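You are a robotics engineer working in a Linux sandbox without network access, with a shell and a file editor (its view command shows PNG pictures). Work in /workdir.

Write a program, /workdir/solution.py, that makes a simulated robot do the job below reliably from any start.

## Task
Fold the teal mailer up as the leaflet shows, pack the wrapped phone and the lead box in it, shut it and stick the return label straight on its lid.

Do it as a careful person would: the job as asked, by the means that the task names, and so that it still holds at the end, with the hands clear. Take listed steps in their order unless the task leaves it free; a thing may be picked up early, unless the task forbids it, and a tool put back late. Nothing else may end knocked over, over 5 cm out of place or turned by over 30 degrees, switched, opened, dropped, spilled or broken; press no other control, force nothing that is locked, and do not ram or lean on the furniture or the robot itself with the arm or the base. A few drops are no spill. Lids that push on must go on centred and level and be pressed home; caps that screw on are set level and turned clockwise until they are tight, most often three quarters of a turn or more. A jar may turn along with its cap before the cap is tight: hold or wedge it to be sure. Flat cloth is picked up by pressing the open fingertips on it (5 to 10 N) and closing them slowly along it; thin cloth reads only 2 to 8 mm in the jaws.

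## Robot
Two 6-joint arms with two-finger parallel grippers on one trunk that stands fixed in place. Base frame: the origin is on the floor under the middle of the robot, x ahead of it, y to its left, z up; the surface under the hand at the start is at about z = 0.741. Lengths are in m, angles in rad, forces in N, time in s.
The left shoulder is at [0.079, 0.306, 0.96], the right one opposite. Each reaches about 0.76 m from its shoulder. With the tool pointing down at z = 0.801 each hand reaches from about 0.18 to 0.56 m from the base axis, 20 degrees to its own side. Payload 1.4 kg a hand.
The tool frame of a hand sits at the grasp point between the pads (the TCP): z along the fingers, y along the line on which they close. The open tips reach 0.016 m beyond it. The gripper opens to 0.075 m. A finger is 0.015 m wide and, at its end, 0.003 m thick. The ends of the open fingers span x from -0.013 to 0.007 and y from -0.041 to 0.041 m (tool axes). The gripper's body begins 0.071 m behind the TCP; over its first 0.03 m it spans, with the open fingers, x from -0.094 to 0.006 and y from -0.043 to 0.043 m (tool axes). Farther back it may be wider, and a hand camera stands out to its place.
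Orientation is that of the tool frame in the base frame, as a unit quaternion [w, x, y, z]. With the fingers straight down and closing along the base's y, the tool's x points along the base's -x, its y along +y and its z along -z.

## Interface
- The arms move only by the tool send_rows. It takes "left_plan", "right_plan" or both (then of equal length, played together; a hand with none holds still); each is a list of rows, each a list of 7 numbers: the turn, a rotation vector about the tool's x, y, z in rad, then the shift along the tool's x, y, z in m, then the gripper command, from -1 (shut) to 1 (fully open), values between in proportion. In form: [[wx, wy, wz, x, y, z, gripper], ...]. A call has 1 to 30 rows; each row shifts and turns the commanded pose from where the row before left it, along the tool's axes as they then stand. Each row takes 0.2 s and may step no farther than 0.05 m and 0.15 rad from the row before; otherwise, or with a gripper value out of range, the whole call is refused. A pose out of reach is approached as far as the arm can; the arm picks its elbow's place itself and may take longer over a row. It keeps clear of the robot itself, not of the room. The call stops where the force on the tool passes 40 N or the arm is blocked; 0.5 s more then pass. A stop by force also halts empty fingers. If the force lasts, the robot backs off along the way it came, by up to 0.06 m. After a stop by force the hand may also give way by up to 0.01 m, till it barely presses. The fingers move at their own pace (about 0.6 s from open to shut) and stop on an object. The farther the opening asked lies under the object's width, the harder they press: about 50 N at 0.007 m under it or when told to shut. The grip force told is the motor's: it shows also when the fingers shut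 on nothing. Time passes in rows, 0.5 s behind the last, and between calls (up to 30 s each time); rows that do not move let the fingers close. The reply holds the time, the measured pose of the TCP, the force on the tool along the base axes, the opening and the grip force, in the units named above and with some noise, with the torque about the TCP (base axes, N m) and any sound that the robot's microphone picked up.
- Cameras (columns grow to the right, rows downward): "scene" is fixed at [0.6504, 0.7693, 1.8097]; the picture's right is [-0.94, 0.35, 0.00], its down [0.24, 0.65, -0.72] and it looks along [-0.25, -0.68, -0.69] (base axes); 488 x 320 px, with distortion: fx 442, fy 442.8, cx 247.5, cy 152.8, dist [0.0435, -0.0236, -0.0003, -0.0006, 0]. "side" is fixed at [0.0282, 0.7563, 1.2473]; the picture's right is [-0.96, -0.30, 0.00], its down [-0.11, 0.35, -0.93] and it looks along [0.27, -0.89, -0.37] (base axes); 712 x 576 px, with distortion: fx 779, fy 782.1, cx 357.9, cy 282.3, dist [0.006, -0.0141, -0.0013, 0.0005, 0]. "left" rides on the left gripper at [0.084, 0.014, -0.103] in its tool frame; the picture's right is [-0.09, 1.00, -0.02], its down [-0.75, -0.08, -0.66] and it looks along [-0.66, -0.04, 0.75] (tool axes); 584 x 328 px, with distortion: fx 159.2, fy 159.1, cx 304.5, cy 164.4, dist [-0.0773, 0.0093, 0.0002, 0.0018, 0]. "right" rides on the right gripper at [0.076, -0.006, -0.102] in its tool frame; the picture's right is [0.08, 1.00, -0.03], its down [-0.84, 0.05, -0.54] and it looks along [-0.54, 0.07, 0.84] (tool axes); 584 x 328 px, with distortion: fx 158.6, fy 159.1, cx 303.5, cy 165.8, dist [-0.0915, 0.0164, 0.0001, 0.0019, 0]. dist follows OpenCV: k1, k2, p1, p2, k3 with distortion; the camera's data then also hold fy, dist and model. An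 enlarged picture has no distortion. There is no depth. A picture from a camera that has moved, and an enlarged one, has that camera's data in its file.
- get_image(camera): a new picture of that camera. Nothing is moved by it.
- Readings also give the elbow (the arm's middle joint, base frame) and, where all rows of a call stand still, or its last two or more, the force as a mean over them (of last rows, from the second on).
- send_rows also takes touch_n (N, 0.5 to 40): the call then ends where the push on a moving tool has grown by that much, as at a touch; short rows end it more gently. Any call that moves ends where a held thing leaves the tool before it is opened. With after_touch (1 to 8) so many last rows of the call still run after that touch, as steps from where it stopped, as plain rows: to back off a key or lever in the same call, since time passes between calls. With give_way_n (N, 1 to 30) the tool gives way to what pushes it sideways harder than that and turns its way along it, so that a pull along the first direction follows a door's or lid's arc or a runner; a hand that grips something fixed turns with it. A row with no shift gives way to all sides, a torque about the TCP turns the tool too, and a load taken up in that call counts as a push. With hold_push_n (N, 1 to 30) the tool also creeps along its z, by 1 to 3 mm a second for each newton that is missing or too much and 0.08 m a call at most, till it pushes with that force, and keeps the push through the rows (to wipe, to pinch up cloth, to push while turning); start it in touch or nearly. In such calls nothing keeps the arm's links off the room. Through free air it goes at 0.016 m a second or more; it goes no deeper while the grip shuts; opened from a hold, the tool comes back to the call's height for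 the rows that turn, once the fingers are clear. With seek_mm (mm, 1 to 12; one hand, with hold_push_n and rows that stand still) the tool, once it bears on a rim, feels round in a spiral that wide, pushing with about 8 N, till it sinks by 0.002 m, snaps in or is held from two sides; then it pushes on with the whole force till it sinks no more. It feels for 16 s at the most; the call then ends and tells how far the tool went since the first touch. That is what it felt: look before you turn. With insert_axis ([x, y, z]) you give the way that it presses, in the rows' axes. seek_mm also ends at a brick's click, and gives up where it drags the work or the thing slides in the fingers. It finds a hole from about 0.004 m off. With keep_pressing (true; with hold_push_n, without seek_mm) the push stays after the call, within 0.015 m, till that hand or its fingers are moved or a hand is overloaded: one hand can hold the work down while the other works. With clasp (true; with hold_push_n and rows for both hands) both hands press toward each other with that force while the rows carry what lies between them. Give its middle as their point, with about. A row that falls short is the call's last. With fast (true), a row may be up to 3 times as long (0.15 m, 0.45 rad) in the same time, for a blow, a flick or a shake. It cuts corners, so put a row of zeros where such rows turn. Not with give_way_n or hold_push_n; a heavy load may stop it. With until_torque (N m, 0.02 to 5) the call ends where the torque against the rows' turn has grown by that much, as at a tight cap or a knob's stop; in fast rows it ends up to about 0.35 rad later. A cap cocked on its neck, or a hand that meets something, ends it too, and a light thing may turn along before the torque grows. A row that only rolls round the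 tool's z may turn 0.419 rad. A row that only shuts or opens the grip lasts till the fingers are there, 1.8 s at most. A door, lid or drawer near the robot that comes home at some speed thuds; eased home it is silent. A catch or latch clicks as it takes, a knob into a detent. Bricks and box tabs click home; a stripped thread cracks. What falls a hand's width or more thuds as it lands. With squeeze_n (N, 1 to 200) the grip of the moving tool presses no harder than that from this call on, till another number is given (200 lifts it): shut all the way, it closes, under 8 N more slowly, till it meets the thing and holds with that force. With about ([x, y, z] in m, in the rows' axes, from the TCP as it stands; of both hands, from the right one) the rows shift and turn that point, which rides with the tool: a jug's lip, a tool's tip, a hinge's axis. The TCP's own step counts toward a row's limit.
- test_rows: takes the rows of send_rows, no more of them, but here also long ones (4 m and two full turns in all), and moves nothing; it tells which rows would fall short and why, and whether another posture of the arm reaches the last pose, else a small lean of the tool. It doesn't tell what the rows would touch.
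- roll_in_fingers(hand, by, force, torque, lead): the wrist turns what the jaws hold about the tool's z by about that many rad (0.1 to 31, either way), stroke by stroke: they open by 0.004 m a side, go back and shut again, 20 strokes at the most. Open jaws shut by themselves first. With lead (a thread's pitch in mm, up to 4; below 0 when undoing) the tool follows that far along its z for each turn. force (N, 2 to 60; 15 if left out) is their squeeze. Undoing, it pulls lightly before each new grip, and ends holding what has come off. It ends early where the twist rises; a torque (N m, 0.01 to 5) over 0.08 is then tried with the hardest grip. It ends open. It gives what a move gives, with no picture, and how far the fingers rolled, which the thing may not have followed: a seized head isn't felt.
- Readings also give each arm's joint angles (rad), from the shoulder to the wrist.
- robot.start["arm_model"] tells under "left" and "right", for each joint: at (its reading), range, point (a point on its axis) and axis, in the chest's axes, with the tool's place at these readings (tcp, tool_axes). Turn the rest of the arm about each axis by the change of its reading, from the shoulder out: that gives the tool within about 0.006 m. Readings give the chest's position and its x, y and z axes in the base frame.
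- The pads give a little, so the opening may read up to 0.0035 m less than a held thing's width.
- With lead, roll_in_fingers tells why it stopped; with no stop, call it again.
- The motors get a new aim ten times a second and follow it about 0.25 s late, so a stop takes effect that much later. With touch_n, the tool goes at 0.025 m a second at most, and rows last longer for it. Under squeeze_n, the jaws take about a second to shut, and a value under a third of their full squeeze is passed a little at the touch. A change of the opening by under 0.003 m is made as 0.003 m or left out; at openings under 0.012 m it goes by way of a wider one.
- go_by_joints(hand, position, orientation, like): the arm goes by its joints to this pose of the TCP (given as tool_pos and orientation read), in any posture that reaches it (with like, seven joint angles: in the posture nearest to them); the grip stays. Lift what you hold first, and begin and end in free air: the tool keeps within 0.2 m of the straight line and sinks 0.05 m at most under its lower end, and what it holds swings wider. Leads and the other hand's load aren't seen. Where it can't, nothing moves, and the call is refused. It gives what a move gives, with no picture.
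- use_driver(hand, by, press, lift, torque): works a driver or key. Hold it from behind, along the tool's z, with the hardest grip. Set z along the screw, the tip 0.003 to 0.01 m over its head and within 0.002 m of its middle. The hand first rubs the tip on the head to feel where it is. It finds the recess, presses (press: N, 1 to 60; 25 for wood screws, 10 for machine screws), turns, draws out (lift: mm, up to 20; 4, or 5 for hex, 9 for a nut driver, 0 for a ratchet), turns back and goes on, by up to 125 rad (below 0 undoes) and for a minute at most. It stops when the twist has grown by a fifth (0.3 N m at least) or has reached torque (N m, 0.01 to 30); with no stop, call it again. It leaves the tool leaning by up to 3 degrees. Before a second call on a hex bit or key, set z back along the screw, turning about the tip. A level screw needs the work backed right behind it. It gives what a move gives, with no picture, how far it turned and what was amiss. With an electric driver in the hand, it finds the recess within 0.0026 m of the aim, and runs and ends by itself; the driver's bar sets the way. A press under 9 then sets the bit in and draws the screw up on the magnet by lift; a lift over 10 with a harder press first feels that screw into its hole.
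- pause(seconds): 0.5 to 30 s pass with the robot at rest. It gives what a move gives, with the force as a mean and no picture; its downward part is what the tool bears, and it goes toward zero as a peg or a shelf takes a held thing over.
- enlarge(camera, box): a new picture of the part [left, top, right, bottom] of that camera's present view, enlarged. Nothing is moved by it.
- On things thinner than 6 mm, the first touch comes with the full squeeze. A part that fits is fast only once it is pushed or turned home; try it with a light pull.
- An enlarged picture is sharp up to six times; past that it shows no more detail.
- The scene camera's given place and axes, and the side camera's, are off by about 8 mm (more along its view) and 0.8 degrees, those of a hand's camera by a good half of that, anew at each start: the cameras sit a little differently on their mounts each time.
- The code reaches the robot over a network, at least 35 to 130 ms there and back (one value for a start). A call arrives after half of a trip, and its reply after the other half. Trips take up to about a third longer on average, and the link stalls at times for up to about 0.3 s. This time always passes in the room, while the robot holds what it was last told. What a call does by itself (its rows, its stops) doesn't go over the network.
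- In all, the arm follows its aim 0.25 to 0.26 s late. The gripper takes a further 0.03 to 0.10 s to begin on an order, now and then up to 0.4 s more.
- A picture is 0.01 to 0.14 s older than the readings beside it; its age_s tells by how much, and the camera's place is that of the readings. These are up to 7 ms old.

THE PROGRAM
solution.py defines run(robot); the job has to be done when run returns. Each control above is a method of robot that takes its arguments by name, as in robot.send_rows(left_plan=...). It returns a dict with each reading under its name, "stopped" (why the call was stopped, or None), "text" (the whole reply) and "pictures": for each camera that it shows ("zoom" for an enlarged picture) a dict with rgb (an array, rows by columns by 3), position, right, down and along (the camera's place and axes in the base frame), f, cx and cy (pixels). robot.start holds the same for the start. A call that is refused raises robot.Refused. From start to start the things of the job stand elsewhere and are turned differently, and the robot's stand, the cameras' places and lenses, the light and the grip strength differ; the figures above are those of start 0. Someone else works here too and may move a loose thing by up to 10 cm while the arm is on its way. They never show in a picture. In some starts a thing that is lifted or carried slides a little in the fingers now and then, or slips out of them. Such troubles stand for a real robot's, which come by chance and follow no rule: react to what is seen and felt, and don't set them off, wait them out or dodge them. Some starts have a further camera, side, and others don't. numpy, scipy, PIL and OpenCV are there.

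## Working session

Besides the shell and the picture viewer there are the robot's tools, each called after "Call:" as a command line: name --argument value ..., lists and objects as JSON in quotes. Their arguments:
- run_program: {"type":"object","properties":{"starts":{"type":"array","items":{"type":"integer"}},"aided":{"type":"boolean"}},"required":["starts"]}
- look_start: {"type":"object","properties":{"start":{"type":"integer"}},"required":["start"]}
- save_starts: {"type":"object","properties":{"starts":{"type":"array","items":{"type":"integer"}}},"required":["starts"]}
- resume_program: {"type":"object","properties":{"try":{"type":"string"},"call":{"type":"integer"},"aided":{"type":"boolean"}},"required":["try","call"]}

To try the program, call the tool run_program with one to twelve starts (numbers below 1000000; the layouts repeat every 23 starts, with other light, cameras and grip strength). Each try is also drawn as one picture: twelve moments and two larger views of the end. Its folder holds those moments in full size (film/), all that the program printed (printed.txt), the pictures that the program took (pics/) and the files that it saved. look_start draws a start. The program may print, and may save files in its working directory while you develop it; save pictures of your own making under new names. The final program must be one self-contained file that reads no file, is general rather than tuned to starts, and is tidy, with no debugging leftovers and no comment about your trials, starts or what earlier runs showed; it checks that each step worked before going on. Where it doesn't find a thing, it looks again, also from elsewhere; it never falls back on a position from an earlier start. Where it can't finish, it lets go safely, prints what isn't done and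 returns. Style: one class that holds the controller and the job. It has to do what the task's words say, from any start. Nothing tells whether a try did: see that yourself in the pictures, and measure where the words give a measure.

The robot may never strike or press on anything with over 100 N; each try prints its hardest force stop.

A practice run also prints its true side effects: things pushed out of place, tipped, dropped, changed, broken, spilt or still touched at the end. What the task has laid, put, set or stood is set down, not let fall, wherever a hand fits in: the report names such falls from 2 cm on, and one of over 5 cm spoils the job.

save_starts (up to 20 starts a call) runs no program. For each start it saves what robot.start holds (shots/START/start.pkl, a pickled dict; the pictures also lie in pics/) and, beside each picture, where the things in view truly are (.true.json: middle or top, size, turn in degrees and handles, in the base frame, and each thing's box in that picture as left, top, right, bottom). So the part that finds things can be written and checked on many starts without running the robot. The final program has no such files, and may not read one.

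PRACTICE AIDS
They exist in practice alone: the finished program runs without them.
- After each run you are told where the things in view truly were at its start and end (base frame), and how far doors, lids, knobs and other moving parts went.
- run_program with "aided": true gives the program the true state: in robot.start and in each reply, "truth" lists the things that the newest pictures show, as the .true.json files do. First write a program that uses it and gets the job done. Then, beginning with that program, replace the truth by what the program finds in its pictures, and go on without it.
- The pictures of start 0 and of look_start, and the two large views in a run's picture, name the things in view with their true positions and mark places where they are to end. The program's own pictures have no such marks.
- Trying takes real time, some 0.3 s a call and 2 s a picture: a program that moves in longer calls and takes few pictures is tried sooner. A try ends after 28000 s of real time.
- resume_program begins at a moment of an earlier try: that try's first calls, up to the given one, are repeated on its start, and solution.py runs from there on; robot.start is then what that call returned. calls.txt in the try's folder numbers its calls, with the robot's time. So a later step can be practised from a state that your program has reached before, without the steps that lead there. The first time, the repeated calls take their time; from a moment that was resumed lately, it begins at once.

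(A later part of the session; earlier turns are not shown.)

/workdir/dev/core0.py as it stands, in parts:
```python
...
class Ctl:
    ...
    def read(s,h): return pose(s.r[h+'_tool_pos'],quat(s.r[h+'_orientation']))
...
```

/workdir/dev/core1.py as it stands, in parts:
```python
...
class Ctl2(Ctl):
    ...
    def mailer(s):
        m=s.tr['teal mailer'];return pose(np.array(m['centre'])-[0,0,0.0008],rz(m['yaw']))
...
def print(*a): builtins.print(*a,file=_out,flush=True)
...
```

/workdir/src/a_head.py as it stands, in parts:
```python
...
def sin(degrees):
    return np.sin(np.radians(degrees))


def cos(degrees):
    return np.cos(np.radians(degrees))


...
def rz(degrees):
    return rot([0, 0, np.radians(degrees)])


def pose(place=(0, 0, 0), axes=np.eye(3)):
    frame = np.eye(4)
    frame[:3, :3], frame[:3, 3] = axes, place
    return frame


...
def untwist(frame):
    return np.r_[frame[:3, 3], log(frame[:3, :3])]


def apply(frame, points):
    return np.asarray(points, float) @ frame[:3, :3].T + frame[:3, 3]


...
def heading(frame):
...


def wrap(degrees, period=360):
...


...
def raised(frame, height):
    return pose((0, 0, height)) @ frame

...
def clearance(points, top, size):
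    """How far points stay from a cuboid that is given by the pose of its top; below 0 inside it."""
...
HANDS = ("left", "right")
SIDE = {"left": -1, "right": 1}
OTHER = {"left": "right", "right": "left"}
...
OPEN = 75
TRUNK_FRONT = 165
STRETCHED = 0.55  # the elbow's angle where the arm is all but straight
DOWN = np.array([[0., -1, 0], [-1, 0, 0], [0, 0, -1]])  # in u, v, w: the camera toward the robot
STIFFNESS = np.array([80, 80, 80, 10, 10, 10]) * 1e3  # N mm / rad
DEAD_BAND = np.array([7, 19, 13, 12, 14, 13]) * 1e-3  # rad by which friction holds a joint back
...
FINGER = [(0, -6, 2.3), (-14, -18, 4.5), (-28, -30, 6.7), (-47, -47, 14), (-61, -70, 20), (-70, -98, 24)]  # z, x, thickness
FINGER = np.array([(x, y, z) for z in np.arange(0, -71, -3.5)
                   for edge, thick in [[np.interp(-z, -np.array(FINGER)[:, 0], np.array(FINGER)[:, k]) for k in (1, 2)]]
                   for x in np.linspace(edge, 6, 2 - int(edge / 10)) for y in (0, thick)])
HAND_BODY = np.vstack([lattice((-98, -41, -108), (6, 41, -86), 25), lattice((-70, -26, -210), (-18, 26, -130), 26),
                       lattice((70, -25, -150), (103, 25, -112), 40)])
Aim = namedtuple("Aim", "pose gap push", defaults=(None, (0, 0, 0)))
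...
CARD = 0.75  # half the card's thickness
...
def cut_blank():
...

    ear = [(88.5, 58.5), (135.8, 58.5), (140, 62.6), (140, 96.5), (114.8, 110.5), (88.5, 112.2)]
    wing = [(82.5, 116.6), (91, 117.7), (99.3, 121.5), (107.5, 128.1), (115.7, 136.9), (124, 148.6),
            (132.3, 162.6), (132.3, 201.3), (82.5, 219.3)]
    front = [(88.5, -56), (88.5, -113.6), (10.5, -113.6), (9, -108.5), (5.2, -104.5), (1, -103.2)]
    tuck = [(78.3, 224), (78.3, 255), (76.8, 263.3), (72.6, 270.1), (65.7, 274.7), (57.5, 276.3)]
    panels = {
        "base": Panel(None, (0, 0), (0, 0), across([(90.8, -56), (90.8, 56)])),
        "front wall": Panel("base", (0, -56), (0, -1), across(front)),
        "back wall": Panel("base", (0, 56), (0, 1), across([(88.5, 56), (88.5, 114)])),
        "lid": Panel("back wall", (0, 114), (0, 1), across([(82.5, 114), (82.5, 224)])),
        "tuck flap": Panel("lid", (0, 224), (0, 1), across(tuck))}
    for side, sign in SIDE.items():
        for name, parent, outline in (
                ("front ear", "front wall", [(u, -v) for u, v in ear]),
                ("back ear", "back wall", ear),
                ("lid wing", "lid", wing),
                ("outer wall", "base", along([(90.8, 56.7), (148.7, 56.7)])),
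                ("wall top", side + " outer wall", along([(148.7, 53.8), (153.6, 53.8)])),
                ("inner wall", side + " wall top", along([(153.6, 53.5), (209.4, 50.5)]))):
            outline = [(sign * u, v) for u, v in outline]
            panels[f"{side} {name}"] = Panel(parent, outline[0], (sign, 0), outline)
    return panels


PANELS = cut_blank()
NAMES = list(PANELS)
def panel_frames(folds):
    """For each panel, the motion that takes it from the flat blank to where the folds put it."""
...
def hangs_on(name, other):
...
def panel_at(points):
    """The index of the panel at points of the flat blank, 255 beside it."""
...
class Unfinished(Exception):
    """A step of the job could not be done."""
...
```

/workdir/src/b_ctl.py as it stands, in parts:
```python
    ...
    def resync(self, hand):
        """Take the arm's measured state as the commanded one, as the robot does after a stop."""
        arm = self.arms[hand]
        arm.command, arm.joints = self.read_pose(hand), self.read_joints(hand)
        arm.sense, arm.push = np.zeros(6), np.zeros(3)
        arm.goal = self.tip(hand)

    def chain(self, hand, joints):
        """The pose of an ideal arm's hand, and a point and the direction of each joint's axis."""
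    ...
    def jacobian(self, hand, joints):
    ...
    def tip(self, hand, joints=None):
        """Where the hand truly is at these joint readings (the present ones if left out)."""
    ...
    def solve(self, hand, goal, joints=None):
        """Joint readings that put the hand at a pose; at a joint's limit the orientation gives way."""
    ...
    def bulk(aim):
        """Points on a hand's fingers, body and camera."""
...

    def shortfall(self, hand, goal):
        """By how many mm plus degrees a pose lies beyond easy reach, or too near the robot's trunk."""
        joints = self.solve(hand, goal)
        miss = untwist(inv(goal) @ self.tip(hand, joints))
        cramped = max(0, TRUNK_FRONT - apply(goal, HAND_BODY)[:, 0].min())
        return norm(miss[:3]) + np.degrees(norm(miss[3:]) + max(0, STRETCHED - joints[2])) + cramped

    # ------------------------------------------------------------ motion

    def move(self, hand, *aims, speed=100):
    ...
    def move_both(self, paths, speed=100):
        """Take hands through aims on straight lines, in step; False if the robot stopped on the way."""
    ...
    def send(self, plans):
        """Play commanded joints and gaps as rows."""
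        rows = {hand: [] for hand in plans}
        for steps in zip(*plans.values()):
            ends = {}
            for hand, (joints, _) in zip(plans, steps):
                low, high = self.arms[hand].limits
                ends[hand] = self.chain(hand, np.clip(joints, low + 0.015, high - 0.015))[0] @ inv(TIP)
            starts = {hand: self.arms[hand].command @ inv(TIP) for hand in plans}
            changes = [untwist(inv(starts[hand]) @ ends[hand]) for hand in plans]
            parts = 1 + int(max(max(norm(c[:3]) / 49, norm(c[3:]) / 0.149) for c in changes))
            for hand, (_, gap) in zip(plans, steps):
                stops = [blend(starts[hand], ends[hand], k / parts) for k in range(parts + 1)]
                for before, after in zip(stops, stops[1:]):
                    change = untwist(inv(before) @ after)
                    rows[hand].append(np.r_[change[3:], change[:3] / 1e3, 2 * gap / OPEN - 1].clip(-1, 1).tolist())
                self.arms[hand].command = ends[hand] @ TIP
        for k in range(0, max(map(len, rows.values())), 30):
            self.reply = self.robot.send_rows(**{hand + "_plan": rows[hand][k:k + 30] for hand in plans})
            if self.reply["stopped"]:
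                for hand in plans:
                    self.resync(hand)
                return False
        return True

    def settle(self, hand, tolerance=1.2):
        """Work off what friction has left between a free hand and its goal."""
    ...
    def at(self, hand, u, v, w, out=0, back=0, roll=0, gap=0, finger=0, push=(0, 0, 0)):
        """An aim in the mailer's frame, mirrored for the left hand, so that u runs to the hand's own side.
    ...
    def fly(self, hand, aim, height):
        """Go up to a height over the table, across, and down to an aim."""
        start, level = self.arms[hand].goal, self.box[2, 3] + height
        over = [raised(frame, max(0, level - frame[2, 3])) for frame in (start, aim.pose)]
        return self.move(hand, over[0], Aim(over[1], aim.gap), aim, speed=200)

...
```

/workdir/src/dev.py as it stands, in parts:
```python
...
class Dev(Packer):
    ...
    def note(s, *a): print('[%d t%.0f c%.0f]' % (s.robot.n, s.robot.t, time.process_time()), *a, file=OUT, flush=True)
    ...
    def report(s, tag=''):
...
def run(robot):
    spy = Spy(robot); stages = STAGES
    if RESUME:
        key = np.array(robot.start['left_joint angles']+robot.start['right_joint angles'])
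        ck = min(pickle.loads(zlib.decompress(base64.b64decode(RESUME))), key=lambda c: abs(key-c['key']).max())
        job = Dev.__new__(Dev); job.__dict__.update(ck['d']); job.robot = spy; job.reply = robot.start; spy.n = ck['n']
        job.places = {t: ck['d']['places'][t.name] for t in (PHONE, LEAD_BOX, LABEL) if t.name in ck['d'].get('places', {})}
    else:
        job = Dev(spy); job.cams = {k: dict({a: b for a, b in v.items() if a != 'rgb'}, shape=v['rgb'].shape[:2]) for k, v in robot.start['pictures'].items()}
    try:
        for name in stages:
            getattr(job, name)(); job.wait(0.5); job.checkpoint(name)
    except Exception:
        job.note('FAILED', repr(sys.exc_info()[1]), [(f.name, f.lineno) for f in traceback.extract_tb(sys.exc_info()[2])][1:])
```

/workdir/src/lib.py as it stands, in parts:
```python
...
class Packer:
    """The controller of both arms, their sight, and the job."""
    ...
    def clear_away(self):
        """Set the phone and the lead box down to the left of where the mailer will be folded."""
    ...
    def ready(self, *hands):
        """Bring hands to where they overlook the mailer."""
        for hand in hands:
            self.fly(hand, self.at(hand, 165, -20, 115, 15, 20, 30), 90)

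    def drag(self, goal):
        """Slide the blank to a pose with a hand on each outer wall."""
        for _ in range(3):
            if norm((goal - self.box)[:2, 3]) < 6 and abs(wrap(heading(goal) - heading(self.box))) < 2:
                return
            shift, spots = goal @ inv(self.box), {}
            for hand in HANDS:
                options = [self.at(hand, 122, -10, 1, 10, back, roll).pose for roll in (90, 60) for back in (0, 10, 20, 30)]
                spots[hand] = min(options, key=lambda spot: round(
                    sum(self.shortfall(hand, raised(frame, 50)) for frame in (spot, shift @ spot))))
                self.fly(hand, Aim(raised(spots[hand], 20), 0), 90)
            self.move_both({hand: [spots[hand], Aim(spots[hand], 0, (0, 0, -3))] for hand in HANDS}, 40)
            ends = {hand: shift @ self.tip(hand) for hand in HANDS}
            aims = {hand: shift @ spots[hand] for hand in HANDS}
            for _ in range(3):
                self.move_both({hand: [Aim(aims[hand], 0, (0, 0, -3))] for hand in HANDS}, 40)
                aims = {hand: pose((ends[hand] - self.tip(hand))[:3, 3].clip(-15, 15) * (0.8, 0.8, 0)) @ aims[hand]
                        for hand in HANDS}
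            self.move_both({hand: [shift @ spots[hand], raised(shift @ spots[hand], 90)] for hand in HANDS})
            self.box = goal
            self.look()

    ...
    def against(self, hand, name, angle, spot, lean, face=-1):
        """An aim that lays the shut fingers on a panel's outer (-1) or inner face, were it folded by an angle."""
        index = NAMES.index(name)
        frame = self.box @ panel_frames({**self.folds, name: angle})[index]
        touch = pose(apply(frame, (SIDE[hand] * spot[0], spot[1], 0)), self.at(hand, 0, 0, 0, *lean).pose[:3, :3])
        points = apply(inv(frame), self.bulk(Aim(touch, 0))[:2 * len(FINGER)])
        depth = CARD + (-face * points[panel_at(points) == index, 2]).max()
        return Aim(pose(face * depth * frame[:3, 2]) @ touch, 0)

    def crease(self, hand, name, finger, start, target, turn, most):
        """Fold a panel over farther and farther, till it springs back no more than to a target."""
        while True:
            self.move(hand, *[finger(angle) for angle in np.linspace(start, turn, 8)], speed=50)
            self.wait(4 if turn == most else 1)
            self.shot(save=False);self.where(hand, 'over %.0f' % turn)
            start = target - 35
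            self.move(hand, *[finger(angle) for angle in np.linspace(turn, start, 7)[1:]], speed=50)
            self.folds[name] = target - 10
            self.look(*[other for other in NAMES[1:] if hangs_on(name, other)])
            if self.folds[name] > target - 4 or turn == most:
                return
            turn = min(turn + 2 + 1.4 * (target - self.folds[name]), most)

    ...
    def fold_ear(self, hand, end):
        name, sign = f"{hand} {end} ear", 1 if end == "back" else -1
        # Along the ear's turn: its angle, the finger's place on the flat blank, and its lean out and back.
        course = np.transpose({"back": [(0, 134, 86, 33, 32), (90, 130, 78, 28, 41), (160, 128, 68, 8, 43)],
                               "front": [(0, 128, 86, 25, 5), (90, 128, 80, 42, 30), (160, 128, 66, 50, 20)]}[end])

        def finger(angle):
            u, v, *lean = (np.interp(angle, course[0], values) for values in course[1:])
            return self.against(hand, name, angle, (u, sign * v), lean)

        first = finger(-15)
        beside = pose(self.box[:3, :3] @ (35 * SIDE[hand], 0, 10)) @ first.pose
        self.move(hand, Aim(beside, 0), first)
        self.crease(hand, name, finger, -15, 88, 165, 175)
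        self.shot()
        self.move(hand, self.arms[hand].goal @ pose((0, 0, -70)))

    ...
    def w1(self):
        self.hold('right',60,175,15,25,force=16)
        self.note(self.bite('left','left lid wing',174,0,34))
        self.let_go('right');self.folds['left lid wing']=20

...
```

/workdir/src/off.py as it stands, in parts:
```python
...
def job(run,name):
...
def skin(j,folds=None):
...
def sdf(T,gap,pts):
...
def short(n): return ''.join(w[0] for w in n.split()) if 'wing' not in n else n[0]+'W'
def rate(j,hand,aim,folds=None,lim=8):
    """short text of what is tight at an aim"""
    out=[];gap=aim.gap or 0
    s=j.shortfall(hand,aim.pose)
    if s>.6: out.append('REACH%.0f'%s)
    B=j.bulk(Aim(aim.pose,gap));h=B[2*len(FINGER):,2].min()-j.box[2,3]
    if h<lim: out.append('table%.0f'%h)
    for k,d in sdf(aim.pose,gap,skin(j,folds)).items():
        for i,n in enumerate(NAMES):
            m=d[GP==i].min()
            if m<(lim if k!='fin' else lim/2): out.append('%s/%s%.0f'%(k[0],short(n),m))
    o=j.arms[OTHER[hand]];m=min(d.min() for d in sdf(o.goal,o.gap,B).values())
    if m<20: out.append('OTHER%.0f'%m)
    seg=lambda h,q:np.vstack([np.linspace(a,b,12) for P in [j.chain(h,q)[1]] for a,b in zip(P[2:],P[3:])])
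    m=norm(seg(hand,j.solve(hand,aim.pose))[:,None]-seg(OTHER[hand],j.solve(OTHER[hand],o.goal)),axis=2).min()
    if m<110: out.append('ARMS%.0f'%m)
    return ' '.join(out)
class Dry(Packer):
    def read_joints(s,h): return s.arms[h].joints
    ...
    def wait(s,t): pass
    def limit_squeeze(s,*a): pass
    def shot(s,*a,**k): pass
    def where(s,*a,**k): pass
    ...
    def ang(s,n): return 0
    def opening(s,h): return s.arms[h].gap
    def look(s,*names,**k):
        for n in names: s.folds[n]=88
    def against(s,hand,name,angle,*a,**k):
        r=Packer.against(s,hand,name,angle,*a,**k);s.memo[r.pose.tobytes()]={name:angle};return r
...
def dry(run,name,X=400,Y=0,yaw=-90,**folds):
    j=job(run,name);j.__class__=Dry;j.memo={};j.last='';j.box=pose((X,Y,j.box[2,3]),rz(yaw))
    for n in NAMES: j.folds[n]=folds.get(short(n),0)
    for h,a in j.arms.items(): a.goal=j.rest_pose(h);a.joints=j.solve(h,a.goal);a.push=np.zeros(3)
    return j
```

```bash
cd /workdir/src; python3 - <<'E'
import re
a=open('a_head.py').read()
a=a.replace("TRUNK_FRONT = 165\n","STAND = pose((0, 0, 850)), (286, 720, 850)  # the top and the size of what the arms stand on\n")
open('a_head.py','w').write(a)
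b=open('b_ctl.py').read()
old=b[b.index("    def shortfall("):b.index("    # ------------------------------------------------------------ motion")]
b=b.replace(old,'''    def shortfall(self, hand, goal, push=(0, 0, 0)):
        """By how many mm plus degrees a pose lies beyond easy reach, or too near the robot's stand."""
        joints = self.solve(hand, goal)
        miss = untwist(inv(goal) @ self.tip(hand, joints))
        frame, points, _ = self.chain(hand, joints + push @ self.jacobian(hand, joints)[:3] / STIFFNESS)
        cramped = max(0, 25 - clearance(apply(frame, HAND_BODY), *STAND), 78 - clearance(points[3:4], *STAND))
        return norm(miss[:3]) + np.degrees(norm(miss[3:]) + max(0, STRETCHED - joints[2])) + cramped

''')
b=b.replace('''                for hand in plans:
                    self.resync(hand)
                return False
''','''                for hand in plans:
                    self.resync(hand)
                return False
            for hand in plans:
                self.arms[hand].astray |= f"{hand} hand out of reach" in self.reply["text"]
''')
b=b.replace("arm.sense, arm.push = np.zeros(6), np.zeros(3)\n","arm.sense, arm.push, arm.astray = np.zeros(6), np.zeros(3), False\n")
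b=b.replace('''        start, level = self.arms[hand].goal, self.box[2, 3] + height
        over = [raised(frame, max(0, level - frame[2, 3])) for frame in (start, aim.pose)]
''','''        arm, level = self.arms[hand], self.box[2, 3] + height
        over = [raised(frame, max(0, level - frame[2, 3])) for frame in (arm.goal, aim.pose)]
        if arm.astray:  # the robot has cut a row short, so its command is not the one reckoned here
            self.move(hand, over[0])
            arm.command, arm.astray = self.chain(hand, self.read_joints(hand) + arm.sense * DEAD_BAND)[0], False
''')
open('b_ctl.py','w').write(b)
o=open('off.py').read()
o=o.replace("s=j.shortfall(hand,aim.pose)","s=j.shortfall(hand,aim.pose,aim.push)")
o=o.replace("a.push=np.zeros(3)","a.push=np.zeros(3);a.astray=False")
o=o.replace("    def look(s,*names,**k):\n        for n in names: s.folds[n]=88","    def look(s,*names,**k):\n        for n in names: s.folds[n]=88\n    def settle(s,*a): pass")
open('off.py','w').write(o)
d=open('dev.py').read()
d=d.replace("        job.places = {t: ck","        for a in job.arms.values(): a.astray = getattr(a, 'astray', False)\n        job.places = {t: ck")
open('dev.py','w').write(d)
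E
cat > e_fold.py <<'E'

    # ------------------------------------------------------------ folding

    def ready(self, *hands):
        """Bring hands to where they overlook the mailer."""
        for hand in hands:
            self.fly(hand, self.at(hand, 165, -20, 115, 15, np.clip((self.box[0, 3] - 300) / 4, 0, 20), 40), 90)

    def drag(self, goal):
        """Slide the blank to a pose with a hand on each outer wall."""
        for _ in range(3):
            if norm((goal - self.box)[:2, 3]) < 10 and abs(wrap(heading(goal) - heading(self.box))) < 3.5:
                return
            shift, spots = goal @ inv(self.box), {}
            for hand in HANDS:
                options = [self.at(hand, 122, -10, 1, 10, back, roll).pose for roll in (90, 60) for back in (0, 10, 20, 30)]
                spots[hand] = min(options, key=lambda spot: round(
                    sum(self.shortfall(hand, raised(frame, 50)) for frame in (spot, shift @ spot))))
                self.fly(hand, Aim(raised(spots[hand], 20), 0), 90)
            self.move_both({hand: [spots[hand], Aim(spots[hand], 0, (0, 0, -3))] for hand in HANDS}, 40)
            ends = {hand: shift @ self.tip(hand) for hand in HANDS}
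            aims = {hand: shift @ spots[hand] for hand in HANDS}
            for _ in range(3):
                self.move_both({hand: [Aim(aims[hand], 0, (0, 0, -3))] for hand in HANDS}, 40)
                aims = {hand: pose((ends[hand] - self.tip(hand))[:3, 3].clip(-15, 15) * (0.8, 0.8, 0)) @ aims[hand]
                        for hand in HANDS}
            self.move_both({hand: [shift @ spots[hand], raised(shift @ spots[hand], 90)] for hand in HANDS})
            self.box = goal
            self.look()

    def hold(self, hand, u, v, out, back, roll, force, height=80):
        """Press the card onto the table with shut fingers, leaning back farther if the reach asks for it."""
        while back < 45 and self.box[0, 3] + v > 420 and self.shortfall(hand, self.at(hand, u, v, 40, out, back, roll).pose) > 1:
            back += 4
        spot = self.at(hand, u, v, 2, out, back, roll).pose
        self.fly(hand, Aim(raised(spot, 20), 0), height)
        self.move(hand, spot, Aim(spot, 0, (0, 0, -force)), speed=40)

    def let_go(self, hand):
        spot = self.arms[hand].goal
        self.move(hand, spot, raised(spot, 20), speed=60)

    def bite(self, hand, name, along, tilt, angle=34, push=6):
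        """Turn a flat flap up by its edge, which sticks to a pad that was seated on the table; the angle reached."""
        hinge, radius = abs(PANELS[name].hinge[0]), np.ptp(PANELS[name].outline, axis=0)[0]

        def pad(turn, beyond, above=0, force=0, press=0):
            reach, height = hinge + radius * cos(turn) + beyond, radius * sin(turn) + 6 * sin(tilt) + above
            return self.at(hand, reach, along, height, 8 - 0.4 * turn, tilt, 0, 20, 1, (-force, 0, -press))

        while tilt < 35 and self.box[0, 3] + along > 400 and self.shortfall(hand, pad(angle, -15).pose) > 0.5:
            tilt += 3
        self.fly(hand, pad(0, 6, 10), 70)
        self.settle(hand)
        self.move(hand, pad(0, 6, -1.5), pad(0, -3, -1.5), *[pad(0, -3, -1.5, force, 1) for force in (2, 4, 6)], speed=18)
        for force in (8, 10, 12):
            self.where(hand, 'touch', 1)
            if SIDE[hand] * self.box[:3, 0] @ (self.tip(hand) - pad(0, 0).pose)[:3, 3] > 0:
                self.move(hand, pad(0, -3, -1.5, force, 1))
            else:
                break
        self.move(hand, pad(0, -3, -1.5, 5, 4), pad(0, -3, -1.5, 5, 18), pad(0, -3, -1.5, push, 18))
        self.move(hand, pad(0, -3, 0, push))
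        seat, turn, reached = self.tip(hand)[2, 3], 0, 0
        log=[]
        while turn < angle + 10 and reached < angle - 3:
            turn += np.clip((angle - reached) / 3, 2, 8)
            self.move(hand, pad(turn, -3, 0, push), speed=15)
            rise = np.degrees(np.arcsin(np.clip((self.tip(hand)[2, 3] - seat) / (radius - 4), 0, 1)))
            log.append('%.0f:%.0f %.0f'%(turn,rise,norm((self.tip(hand) - pad(rise, -3).pose)[:2, 3])))
            if norm((self.tip(hand) - pad(rise, -3).pose)[:2, 3]) > 12:
                break
            reached = rise
        self.shot(half=30, p=self.tip(hand)[:3, 3], save=False);self.note(tilt,*log,self.ang(name))
        self.move(hand, pad(turn, -3, 0, push / 2), pad(turn, 0), pad(turn / 2, 14, 8), speed=40)
        return reached

    def lift_flap(self, hand, name, along, tilt, holder):
        """Give a flat flap enough of a fold for a finger to get under it."""
        for _ in range(3):
            self.hold(OTHER[hand], *holder, 16)
            reached = self.bite(hand, name, along, tilt)
            self.let_go(OTHER[hand])
            self.ready(*HANDS)
            self.folds[name] = 0.4 * reached
            self.look()
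            if reached > 25:
                return
        raise Unfinished(f"the {name} could not be lifted")

    def against(self, hand, name, angle, spot, lean, face=-1):
        """An aim that lays the shut fingers on a panel's outer (-1) or inner face, were it folded by an angle."""
        index = NAMES.index(name)
        frame = self.box @ panel_frames({**self.folds, name: angle})[index]
        touch = pose(apply(frame, (SIDE[hand] * spot[0], spot[1], 0)), self.at(hand, 0, 0, 0, *lean).pose[:3, :3])
        points = apply(inv(frame), self.bulk(Aim(touch, 0))[:2 * len(FINGER)])
        depth = CARD + (-face * points[panel_at(points) == index, 2]).max()
        return Aim(pose(face * depth * frame[:3, 2]) @ touch, 0)

    def crease(self, hand, name, finger, start, target, turn, most):
        """Fold a panel over farther and farther, till it springs back no more than to a target."""
        while True:
            self.move(hand, *[finger(angle) for angle in np.linspace(start, turn, 8)], speed=50)
            self.wait(4 if turn == most else 1)
            self.shot(save=False);self.where(hand, 'over %.0f' % turn)
            start = target - 35
            self.move(hand, *[finger(angle) for angle in np.linspace(turn, start, 7)[1:]], speed=50)
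            self.folds[name] = target - 10
            self.look(*[other for other in NAMES[1:] if hangs_on(name, other)])
            if self.folds[name] > target - 4 or turn == most:
                return
            turn = min(turn + 2 + 1.4 * (target - self.folds[name]), most)

    def sweep(self, hand, path):
        """Slide the shut fingers under a lifted flap and on along a path."""
        u, v, w, *lean = path[0]
        self.fly(hand, self.at(hand, u + 2, v, w + 7, *lean), 30)
        self.settle(hand)
        self.move(hand, *[self.at(hand, *point) for point in path], speed=40)

    def raise_back_wall(self):
        hand = "left"
        self.lift_flap(hand, "left lid wing", 174, 0, (60, 175, 20, 15, 0))
        self.hold("right", -20, -42, 25, 10, 90, 12)
        self.sweep(hand, [(143, 172, 3, 58, 20), (100, 172, 3, 60, 20), (70, 168, 7, 62, 20), (66, 163, 18, 66, 18),
                          (64, 148, 42, 68, 12), (62, 119, 60, 66, 4), (62, 86, 63, 60, -2), (62, 63, 58, 55, -5),
                          (62, 30, 42, 55, -5), (62, 63, 52, 55, -5), (66, 100, 30, 58, -5), (165, 100, 60, 55, -5)])
        self.let_go("right")
        self.ready(*HANDS)
        self.folds["back wall"] = 55
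        self.look("back wall")
        self.shot()

    def crease_back_wall(self):
        hand = "left"

        def finger(angle):
            return self.against(hand, "back wall", angle, (68, 101), (60, -5, 0))

        start = self.folds["back wall"] - 12
        self.hold("right", -25, -15, 5, 55, 90, 10, 50)
        self.move(hand, self.at(hand, 175, 60, 80, 40), self.at(hand, 165, 100, 55, 55, -5), finger(start))
        self.crease(hand, "back wall", finger, start, 90, 165, 178)
        self.move(hand, self.at(hand, 165, 90, 70, 55))
        self.let_go("right")
        self.ready(*HANDS)

    def raise_front_wall(self):
        hand = "left"
        self.lift_flap(hand, "left front ear", -80, 0, (60, -80, 20, 0, 40))
        self.hold("right", -10, 12, 40, 15, 90, 12)
        self.sweep(hand, [(150, -92, 3, 58, 18), (105, -98, 3, 60, 18), (74, -102, 6, 62, 18), (68, -100, 16, 62, 18),
                          (66, -88, 32, 60, 18)])
        self.shot();self.where(hand, 'up')
        self.crease(hand, "front wall", lambda a: self.against(hand, "front wall", a, (66, -101), (60, 18, 0)), 60, 90, 160, 178)
        self.let_go("right")
        self.ready(*HANDS)
        self.shot()

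    def fold_ear(self, hand, end):
        name, sign = f"{hand} {end} ear", 1 if end == "back" else -1
        # Along the ear's turn: its angle, the finger's place on the flat blank, and its lean out and back.
        course = np.transpose({"back": [(0, 134, 86, 33, 32), (90, 130, 78, 28, 41), (160, 128, 68, 8, 43)],
                               "front": [(0, 128, 86, 25, 5), (90, 128, 80, 42, 30), (160, 128, 66, 50, 20)]}[end])

        def finger(angle):
            u, v, *lean = (np.interp(angle, course[0], values) for values in course[1:])
            return self.against(hand, name, angle, (u, sign * v), lean)

        first = finger(-15)
        beside = pose(self.box[:3, :3] @ (35 * SIDE[hand], 0, 10)) @ first.pose
        self.move(hand, Aim(beside, 0), first)
        self.crease(hand, name, finger, -15, 88, 165, 175)
        self.shot()
        self.move(hand, self.arms[hand].goal @ pose((0, 0, -70)))

    def fold_ears(self, hand):
        self.hold(OTHER[hand], 120, -15, 20, 32, 0, 8)
        for end in ("back", "front"):
            self.fold_ear(hand, end)
            self.ready(hand)
        self.let_go(OTHER[hand])
        self.ready(OTHER[hand])

    def roll_side_wall(self, hand):
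        """Raise a side with the inner finger, and roll it over the ears while the outer finger backs it."""
        holder = (25, -8, 30, 28, 0)
        self.lift_flap(hand, f"{hand} inner wall", -8, 0, holder)
        self.hold(OTHER[hand], *holder, 12)
        # The inner finger's place across and up, its lean out and back, and the gap.
        path = [(219, 3, 48, 18, 0), (200, 4, 48, 18, 0), (192, 22, 50, 18, 0), (178, 50, 50, 20, 20), (155, 76, 48, 24, 45),
                (120, 88, 45, 28, 50), (85, 87, 45, 30, 50), (59, 82, 45, 30, 50)]
        self.sweep(hand, [(u, -8, w, out, back, 0, gap, -1) for u, w, out, back, gap in path])
        self.shot(half=110);self.where(hand, 'up', -1)
        # The outer finger's height, the lean out and the gap.
        for w, out, gap in [(44, 30, 48), (40, 15, 44), (33, 3, 36), (27, 0, 26)]:
            self.move(hand, self.at(hand, 93, -8, w, out, 30, 0, gap, 1), speed=30)
            self.shot(half=110);self.where(hand, 'roll', 1)
        self.limit_squeeze(hand, 30)
        for gap in (14, 0):
            self.move(hand, self.at(hand, 92 if gap else 88.5, -8, 22, 0, 30, 0, gap, 1), speed=30)
            self.shot(half=110);self.where(hand, 'pinch', 1)
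        self.move(hand, self.at(hand, 88.5, -8, 22, 0, 30, 0, 24))
        self.let_go(OTHER[hand])
        self.ready(*HANDS)
        self.folds.update({f"{hand} {part}": 90 for part in ("outer wall", "wall top", "inner wall")})
        self.look()
        self.shot(half=110)
E
cat > x_exp.py <<'E'

    def c1(self):
        self.report()
        self.x0=self.box[0,3]
        self.work=pose((np.clip(350,self.x0-55,max(self.x0+10,285)),20,self.box[2,3]),rz(-90))
        self.clear_away()

    def d1(self):
        self.drag(self.work)

    def d2(self):
        self.work[0,3]=max(425,getattr(self,'x0',0)-10)
        self.drag(self.work)

    def el(self): self.fold_ears('left')
    def er(self): self.fold_ears('right')
    def sl(self): self.roll_side_wall('left')
    def sr(self): self.roll_side_wall('right')
E
./build.py c1 >/dev/null; ../dev/T <<'E'
for X in (285,436):
    print('back',X);j=dry('041_start14','d1',X,20);j.note=lambda *a:0;j.look=lambda *a:0;j.raise_back_wall()
print('crease');j=dry('041_start14','d1',425,20,bw=55);j.note=lambda *a:0;j.crease_back_wall()
print('front');j.raise_front_wall()
print('side');j=dry('041_start14','d1',425,20,bw=88,fw=88,lfe=88,lbe=88,rfe=88,rbe=88);j.note=lambda *a:0;j.sl()
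E
```

```text
back 285
  r [ 60 175   2] f/l0
  l [128 174   0] f/lW1
  l [119 174   0] f/lW-0
  r [ 60 175   2] f/l0
  r [-20 -42   2] f/b0
  l [100 172   3] table7 f/lW-2
  l [ 70 168   7] table8
  r [-20 -42   2] f/b0
back 436
  r [ 60 175   2] f/l0
  l [128 174   3] f/lW2
  l [119 174   3] f/lW-1
  l [119 174   4] f/lW1
  r [ 60 175   2] f/l0
  r [ 60 175  90] REACH3
  r [-20 -42   2] f/b0
  l [100 172   3] table7 f/lW-2
  l [ 70 168   7] table8
  l [ 66 100  30] REACH11
  l [165 100  60] REACH26
  r [-20 -42   2] f/b0
  l [165 100  90] REACH14
crease
  r [-25 -15   2] f/b0
  l [165 100  55] REACH12
  l [ 68 100  19] 43 REACH1 f/bw0 f/lbe0 f/lW-9 b/lW-10
  l [68 89 33] 60 f/bw0 f/l4 f/lbe2 f/lW-9 b/lW-9
  l [68 73 42] 78 f/bw1 f/l2 f/lbe2 f/lW-3 b/lW-6
  l [68 59 45] 95 f/bw1 f/l4 f/lbe4
  l [68 45 44] 113 f/bw2
  l [68 32 39] 130 f/bw1
  l [68 47 45] 110 f/bw2
  l [68 61 45] 92 f/bw1 f/l3 f/lbe3 f/lW3
  l [68 77 41] 73 f/bw1 f/l2 f/lbe2 f/lW-6 b/lW-7
  l [68 93 29] 55 f/bw1 f/lbe2 f/lW-9 b/lW-9
  r [-25 -15   2] f/b0
front
  r [ 60 -80   2] f/fw1
  l [136 -80   0] f/lfe2
  l [127 -80   0] f/lfe-0
  l [127 -80   1] f/lfe0
  r [ 60 -80   2] f/fw1
  r [-10  12   2] f/b-0
  l [105 -98   3] table7 f/lfe-2
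  l [  74 -102    6] table7 f/fw4
  l [ 66 -99  27] 60 f/fw1 f/lfe-5
  l [ 66 -87  38] 74 f/fw-1 f/lfe-2
  l [ 66 -73  45] 89 f/fw0 f/lfe-0
  l [ 66 -58  47] 103 f/fw-0 f/lfe1
  l [ 66 -44  44] 117 f/fw1 f/lfe3
  l [ 66 -31  38] 131 f/fw1
  l [ 66 -53  46] 108 f/fw-0 f/lfe2
  l [ 66 -71  45] 90 f/fw0 f/lfe-0
  l [ 66 -88  37] 72 f/fw-1 f/lfe-3
  l [  66 -102   23] 55 f/fw1 f/lfe-7
  r [-10  12   2] f/b-0 b/fw5
side
  r [25 -8  2] f/b0 b/fw1 b/rfe-3
  l [205  -8   0] f/liw1
  l [196  -8   0] f/liw-1
  l [196  -8   1] f/liw-0
  l [189  -8  28] b/lW6
  r [25 -8  2] f/b0 b/fw1 b/rfe-3
  r [25 -8  2] f/b0 b/fw1 b/rfe-3
  l [200  -8   4] f/liw-3
  l [77 -8 64] f/lfe3
  l [72 -8 56] f/lfe2
  l [72 -8 46] f/lfe3
  l [85 -8 22] f/lfe2
  l [88 -8 22] f/lfe-6
  r [25 -8  2] f/b0 b/fw1 b/rfe-3
```

```bash
cd /workdir/src; sed -i 's/(66, 100, 30, 58, -5), (165, 100, 60, 55, -5)/(66, 100, 30, 60, 5), (165, 100, 50, 55, 12)/; s/self.at(hand, 165, 100, 55, 55, -5)/self.at(hand, 165, 100, 45, 58, 8)/; s/holder = (25, -8, 30, 28, 0)/holder = (12, -4, 22, 24, 0)/' e_fold.py; ./build.py c1 >/dev/null; ../dev/T <<'E'
print('side');j=dry('041_start14','d1',425,20,bw=88,fw=88,lfe=88,lbe=88,rfe=88,rbe=88);j.note=lambda *a:0;j.sl()
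E
./build.py c1,d1,raise_back_wall,d2,crease_back_wall,raise_front_wall,el,er,sl 023_start14 calibrate
```

```text
side
  r [12 -4 22] f/l3
  r [12 -4  2] f/b0 f/l2
  l [205  -8   0] f/liw1
  l [196  -8   0] f/liw-1
  l [196  -8   1] f/liw-0
  l [189  -8  28] b/lW6
  r [12 -4  2] f/b0 f/l2
  r [12 -4 22] f/l3
  r [12 -4 22] f/l3
  r [12 -4  2] f/b0 f/l2
  l [200  -8   4] f/liw-3
  l [77 -8 64] f/lfe3
  l [72 -8 56] f/lfe2
  l [72 -8 46] f/lfe3
  l [85 -8 22] f/lfe2
  l [88 -8 22] f/lfe-6
  r [12 -4  2] f/b0 f/l2
  r [12 -4 22] f/l3
023_start14 call 56
```

Call:
resume_program --try "023_start14" --call 56 --aided true

```text
start 14: the program ran to its end; ended at 400 s after 184 calls; force stops 1, the hardest at 56 N; side effects: mailer right side is still touched; picture: runs/043_start14/film.png
truly, at the start (base frame, m): teal mailer middle [0.36, -0.04, 0.737], turned -100.0 degrees; wrapped phone middle [0.601, 0.161, 0.744], turned -140.0 degrees; teal mailer inside top [0.364, -0.041, 0.738], turned -100.0 degrees; lead box middle [0.392, 0.243, 0.745], turned -154.0 degrees; return label middle [0.521, -0.296, 0.811], turned -110.0 degrees; teal mailer left front ear middle [0.297, 0.085, 0.737], turned to -0.0 degrees (shut 90.0, open 0.0); teal mailer right outer wall middle [0.339, -0.159, 0.737], turned to -0.0 degrees (shut 90.0, open 0.0); teal mailer right front ear middle [0.258, -0.137, 0.737], turned to -0.0 degrees (shut 90.0, open 0.0); teal mailer left wall top middle [0.386, 0.109, 0.737], turned to 0.0 degrees (shut 90.0, open 0.0); teal mailer right wall top middle [0.334, -0.189, 0.737], turned to 0.0 degrees (shut 90.0, open 0.0); teal mailer left outer wall middle [0.381, 0.078, 0.737], turned to -0.0 degrees (shut 90.0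, open 0.0); teal mailer left inner wall middle [0.391, 0.139, 0.737], turned to 0.0 degrees (shut 90.0, open 0.0); teal mailer front wall middle [0.277, -0.026, 0.737], turned to 0.0 degrees (shut 90.0, open 0.0); teal mailer right inner wall middle [0.329, -0.22, 0.737], turned to 0.0 degrees (shut 90.0, open 0.0); teal mailer right back ear middle [0.423, -0.166, 0.737], turned to 0.0 degrees (shut 90.0, open 0.0); teal mailer back wall middle [0.444, -0.055, 0.737], turned to -0.0 degrees (shut 90.0, open 0.0)
truly, at the end (base frame, m): teal mailer middle [0.447, 0.005, 0.737], turned -107.0 degrees; wrapped phone middle [0.397, 0.386, 0.744], turned -90.0 degrees; teal mailer inside top [0.451, 0.004, 0.738], turned -107.0 degrees; lead box middle [0.302, 0.378, 0.745], turned -90.0 degrees; return label middle [0.521, -0.296, 0.811], turned -110.0 degrees; teal mailer right wall top middle [0.402, -0.139, 0.737], turned to 0.6 degrees (shut 90.0, open 0.0); teal mailer right outer wall middle [0.412, -0.109, 0.737], turned to -0.0 degrees (shut 90.0, open 0.0); teal mailer right inner wall middle [0.393, -0.169, 0.737], turned to -0.0 degrees (shut 90.0, open 0.0); teal mailer right front ear middle [0.342, -0.08, 0.756], turned to 0.0 degrees (shut 90.0, open 0.0); teal mailer left front ear middle [0.416, 0.131, 0.763], turned to 24.4 degrees (shut 90.0, open 0.0); teal mailer right back ear middle [0.49, -0.126, 0.751], turned to -0.2 degrees (shut 90.0, open 0.0); teal mailer left wall top middle [0.493, 0.15, 0.737], turned to 0.6 degrees (shut 90.0, open 0.0); teal mailer left inner wall middle [0.502, 0.179, 0.737], turned to 0.8 degrees (shut 90.0, open 0.0); teal mailer left outer wall middle [0.483, 0.12, 0.737], turned to -0.0 degrees (shut 90.0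, open 0.0); teal mailer front wall middle [0.375, 0.028, 0.757], turned to 45.5 degrees (shut 90.0, open 0.0); teal mailer back wall middle [0.525, -0.019, 0.752], turned to 31.0 degrees (shut 90.0, open 0.0)
truly, parts that move: teal mailer left front ear turns from 90 (shut) to 0 (open) degrees: -0 at the start, -0 to 50 on the way, 24.4 at the end; teal mailer right outer wall turns from 90 (shut) to 0 (open) degrees: -0 at the start, -0 to 0.2 on the way, -0 at the end; teal mailer right front ear turns from 90 (shut) to 0 (open) degrees: -0 at the start, -0 to -0 on the way, 0 at the end; teal mailer left wall top turns from 90 (shut) to 0 (open) degrees: 0 at the start, 0 to 0.7 on the way, 0.6 at the end; teal mailer right wall top turns from 90 (shut) to 0 (open) degrees: 0 at the start, 0 to 0.6 on the way, 0.6 at the end; teal mailer left outer wall turns from 90 (shut) to 0 (open) degrees: -0 at the start, -0 to 0.6 on the way, -0 at the end; teal mailer left inner wall turns from 90 (shut) to 0 (open) degrees: 0 at the start, 0 to 0.8 on the way, 0.8 at the end; teal mailer front wall turns from 90 (shut) to 0 (open) degrees: 0 at the start, 0 to 93.8 on the way, 45.5 at the end
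```

```bash
cd /workdir; dev/L 90
```

```text
# 043_start14
[56 t66 c0] gauge [ 5.  -2.6 -2.4]
[56 t66 c0]  [365. -43.] -100.0 err [0. 0.] 0.0 tilt 0
[71 t90 c2] grasp lead box [  0.    0.  -15.    0.    3.1   0. ] 40.300000000000004
[78 t100 c2] things lead (305,376) 90 err (-2,0) 0 wrap (599,163) 40 err (-7,5) -0
[85 t111 c2] grasp wrapped phone [  0.    0.  -12.    0.    2.6   0. ] 57.7
[92 t121 c2] things lead (305,376) 90 err (-2,0) 0 wrap (401,377) 90 err (-1,-6) 0
[93 t123 c2] == checkpoint c1 call 93
[103 t143 c3] look 503 0.68 [355.  15.] -92.8 err [1. 2.] 0.2 tilt 0
[104 t144 c3] == checkpoint d1 call 104
[112 t162 c3] touch l (126.4,173.8,0.6) miss (-4,-0,1) rot 0 F (6,-2,2) gap 21.3
[119 t170 c3] 9 8:9 4 16:24 4 19:30 3 21:34 3 31.5
[125 t180 c3] look 616 0.83 [353.  13.] -92.8 err [-1.  1.] 0.2 tilt 0 lW=11
  !! call 134 t205 ['left_plan']  the right forearm leant on something, up to 4 N
[140 t214 c4] look 605 0.82 [351.   9.] -96.0 err [-1.  1.] -0.0 tilt 0 bw=49 lW=20
[142 t216 c4] == checkpoint raise_back_wall call 142
[151 t231 c4] look 521 0.73 [423.  20.] -91.6 err [-0.  2.] 0.4 tilt 0 bw=44 lW=23(20)
[152 t232 c4] == checkpoint d2 call 152
[158 t250 c4] over 165 l (67.7,29.6,28.2) miss (-0,16,13) rot 4 F (3,4,4) gap 0.0 fw=1.0 bw=142.4 l=-1.9 tf=-1.3 lbe=-9.4 lW=14.4
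[161 t253 c5] look 193 0.48 [421.  20.] -91.3 err [-2.  1.] 0.7 tilt 0 bw=75(74) lW=16(15)
[164 t262 c5] over 178 l (68.1,28.9,27.8) miss (0,18,23) rot 5 F (4,3,8) gap 0.0 fw=1.0 bw=144.9 l=-4.7 tf=-1.3 lbe=-13.0 lW=10.5
[167 t265 c5] look 209 0.53 [421.  20.] -91.3 err [-2.  2.] 0.7 tilt 0 bw=83(84) lW=15(15)
[172 t277 c5] == checkpoint crease_back_wall call 172
[180 t292 c5] touch l (135.4,-81.3,0.7) miss (-2,-1,2) rot 1 F (7,-4,3) gap 20.3 lbe=-1.1 rbe=-1.1
[189 t302 c5] 0 8:6 3 16:17 2 22:24 2 25:29 2 27:29 3 29:33 3 32.7
[195 t311 c6] look 540 0.74 [422.  18.] -91.6 err [-0.  1.] 0.4 tilt 0 bw=84 lfe=11(11) lW=11(15)
[204 t328 c6] up l (77.5,-101.8,13.2) miss (12,-14,-19) rot 6 F (4,-3,-6) gap 0.0 fw=19.6 bw=81.8 lfe=50.0 lbe=-1.1 rbe=-1.1
[207 t334 c6] over 160 l (68.8,-44.6,31.9) miss (3,-30,13) rot 9 F (11,-11,12) gap 0.0 fw=90.1 bw=79.8 lfe=36.0 lbe=-1.1 rbe=-1.1
[210 t337 c6] look 183 0.36 [435.   4.] -92.1 err [-3. -0.] -0.1 tilt 0 fw=50(50) bw=80(80) lfe=22(25) lW=15
[213 t347 c6] over 178 l (63.1,-28.2,37.7) miss (-3,-17,33) rot 10 F (7,-10,15) gap 0.0 fw=93.8 bw=78.8 lfe=28.9 lbe=-1.1 lwt=0.5 rbe=-1.1
[216 t351 c6] look 203 0.42 [451. -12.] -104.8 err [-1. -3.] 1.2 tilt 0 fw=50(54) bw=79(79) lfe=8(25) lW=15(15)
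[221 t361 c7] == checkpoint raise_front_wall call 221
[227 t376 c7] over 165 l (53.9,44.3,15.9) miss (2,0,1) rot 0 F (2,-3,2) gap 0.0 bw=61.5 lbe=167.9 lW=61.1 low=0.6 lwt=0.7 rbe=-0.6 rwt=0.6
[230 t379 c7] look 301 0.53 [451.   2.] -106.9 err [ 0. -1.] 0.1 tilt 0 fw=51 bw=40 lfe=1(24) lbe=63(58) lW=54(61)
[233 t388 c7] over 175 l (52.8,53.1,9.1) miss (4,-9,-2) rot 2 F (2,-7,5) gap 0.0 bw=34.8 lfe=24.4 lbe=166.5 lW=60.9 lwt=0.6 rwt=0.6
[236 t392 c8] look 295 0.61 [451.   3.] -107.7 err [-1.  1.] -0.7 tilt 0 fw=43 bw=30 lfe=1(24) lbe=97(99) lW=53(61)
  !! call 240 t400 ['left_plan'] STOP stopped in row 14 (left hand): the force on the tool passed its limit at 56 N (the readings are from after the stop); the commanded pose is now the measured one
[240 t400 c8] FAILED RuntimeError('force stop') [('el', 1121), ('fold_ears', 1078), ('fold_ear', 1070), ('move', 383), ('move_both', 1174), ('move_both', 393), ('send', 453), ('g', 1148)]
```

View /workdir/view/a.png

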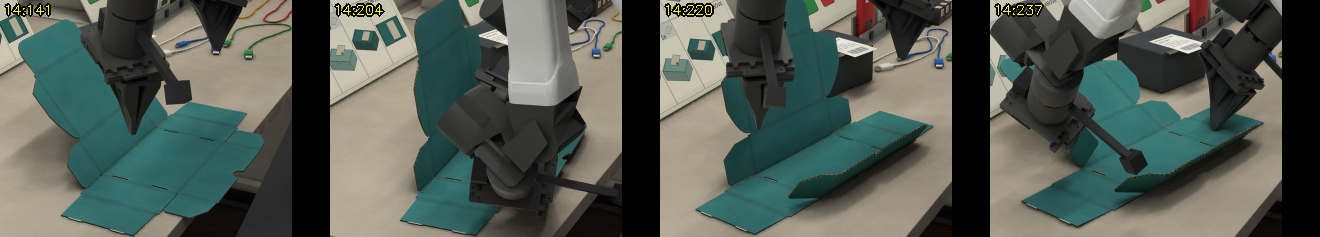

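```bash
cd /workdir/src; cat > /tmp/ear.py <<'E'
import sys;sys.path.insert(0,'/workdir/src')
from off import *
end=sys.argv[1];sign=1 if end=='back' else -1;name=f'left {end} ear'
j=dry('041_start14','d1',425,20,bw=85,fw=87,lW=15,lbe=80*(end=='front'))
i0=NAMES.index(name)
for ang,u,v in ((-15,131,86),(15,130,84),(45,128,80),(90,128,72),(120,130,68),(145,131,66)):
    folds={**j.folds,name:ang};S=skin(j,folds);keep=(GP!=i0)&(S[:,2]>j.box[2,3]+4)&(apply(inv(j.box),S)[:,0]<40);S=S[keep];P=GP[keep]
    R=[]
    for lean in product(range(-10,61,10),range(0,51,10),(-60,-30,0,30,60,90,120)):
        try: a=Packer.against(j,'left',name,ang,(u,sign*v),lean)
        except ValueError: continue
        d=np.min(list(sdf(a.pose,0,S).values()),axis=0);h=j.bulk(a)[2*len(FINGER):,2].min()-j.box[2,3]
        R.append((min(d.min(),h+5),lean,short(NAMES[P[d.argmin()]]),a))
    R.sort(key=lambda r:-r[0]);out=[]
    for c,lean,n,a in R[:60]:
        if j.shortfall('left',a.pose)<1:
            F=j.box@panel_frames(folds)[i0];p=apply(inv(F),j.bulk(a)[:2*len(FINGER)]);p=p[panel_at(p)==i0];t=p[p[:,2].argmax()]
            out.append('%s %.0f%s r%.0f h%.0f'%(','.join(map(str,lean)),c,n,abs(t[0])-88.5,abs(t[1])-56))
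            if len(out)==9: break
    print(end,ang,' | '.join(out))
E
python3 /tmp/ear.py back > /tmp/b.txt & python3 /tmp/ear.py front; wait; cat /tmp/b.txt
```

```text
front -15 30,0,-30 45fw r51 h41 | 40,0,-30 44fw r50 h37 | 20,0,-30 43fw r47 h40 | 40,10,-30 43fw r50 h37 | 30,10,-30 43fw r49 h38 | 20,10,-30 42fw r47 h40 | 30,20,-30 42fw r50 h40 | 50,30,0 42fw r52 h35 | 10,10,-30 42fw r45 h41
front 15 50,0,0 42fw r51 h37 | 40,10,0 41fw r50 h40 | 50,10,0 41fw r49 h36 | 60,0,0 40fw r49 h34 | 20,20,0 40fw r46 h43 | 40,20,30 40fw r48 h38 | 30,20,0 39fw r52 h40 | 60,10,0 39fw r50 h35 | 40,10,30 39fw r50 h40
front 45 40,20,60 36fw r45 h41 | 30,30,30 36lbe r42 h42 | 20,30,30 36fw r40 h46 | 60,10,0 35fw r44 h26 | 40,20,30 35lbe r45 h41 | 50,10,0 35fw r43 h26 | 40,0,-30 35fw r45 h23 | 40,10,-30 34fw r45 h24 | 30,0,-60 34fw r35 h27
front 90 10,10,90 23fw r28 h52 | 20,10,90 22lbe r30 h52 | 30,10,90 22lbe r31 h50 | 40,10,90 22lbe r31 h52 | 20,0,90 21lbe r35 h49 | 30,0,90 21lbe r41 h46 | 40,0,90 21lbe r36 h48 | 40,20,90 21fw r26 h54 | 10,0,90 21lbe r35 h49
front 120 40,10,90 21fw r37 h48 | 30,10,90 19lbe r40 h46 | 40,0,90 16lbe r41 h44 | 40,20,-60 16fw r40 h14 | 20,10,90 16lbe r43 h43 | 30,20,90 16fw r36 h49 | 50,30,-30 16lbe r41 h15 | 30,10,60 15l r50 h38 | 30,0,90 15lbe r43 h42
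front 145 0,0,90 23fw r51 h31 | 10,0,90 21fw r49 h37 | 20,0,90 20fw r52 h34 | 30,0,90 18fw r49 h40 | -10,0,90 17fw r46 h41 | 0,10,90 17fw r47 h40 | -10,30,0 16fw r44 h45 | 0,30,0 16fw r39 h48 | 20,0,120 16fw r41 h45
back -15 60,0,0 40bw r50 h40 | 50,0,0 40bw r51 h38 | 60,10,0 39bw r51 h36 | 50,0,30 38lW r50 h39 | 60,20,0 36bw r51 h36 | 40,10,-30 36lW r50 h40 | 40,0,-30 35lW r50 h39 | 50,20,-30 34lW r50 h37 | 50,10,0 34lW r50 h37
back 15 60,0,0 41bw r42 h29 | 50,20,0 40bw r50 h38 | 50,30,0 40bw r51 h38 | 60,10,0 40bw r50 h35 | 50,10,0 39lW r51 h39 | 50,0,0 39lW r42 h29 | 60,20,0 37bw r52 h37 | 50,30,-30 37bw r50 h35 | 50,20,-30 34bw r50 h32
back 45 40,30,-30 38bw r51 h38 | 50,30,0 38bw r40 h23 | 40,40,-30 38lfe r51 h36 | 50,20,0 37bw r41 h24 | 60,10,0 36bw r42 h25 | 50,40,-30 35bw r50 h34 | 30,40,-30 35lfe r52 h39 | 60,20,0 35bw r41 h24 | 50,30,-30 35bw r39 h26
back 90 60,20,0 27bw r45 h16 | 50,20,-30 26bw r44 h19 | 50,30,0 25lW r45 h15 | 0,20,90 25lW r45 h44 | 60,30,0 25bw r45 h16 | 50,30,-30 25lfe r43 h18 | 40,20,90 24lW r50 h36 | 10,20,90 24lW r49 h39 | 20,20,90 24lW r49 h42
back 120 0,20,90 25fw r50 h23 | 10,20,90 25fw r51 h29 | 0,10,90 24lW r52 h30 | -10,10,90 23fw r51 h23 | 20,20,90 22lfe r51 h36 | 20,10,120 20lW r51 h22 | -10,40,0 19fw r45 h42 | 10,10,90 19lW r52 h38 | 60,30,0 18lW r37 h16
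back 145 0,20,90 27fw r49 h14 | 10,20,90 26fw r51 h20 | 20,20,90 22lW r52 h26 | 30,20,90 17lW r45 h14 | -10,20,90 17fw r50 h13 | 20,20,120 16lW r48 h12 | 30,20,120 16fw r48 h13 | 40,20,90 15lW r45 h15 | 0,10,90 13l r51 h18
```

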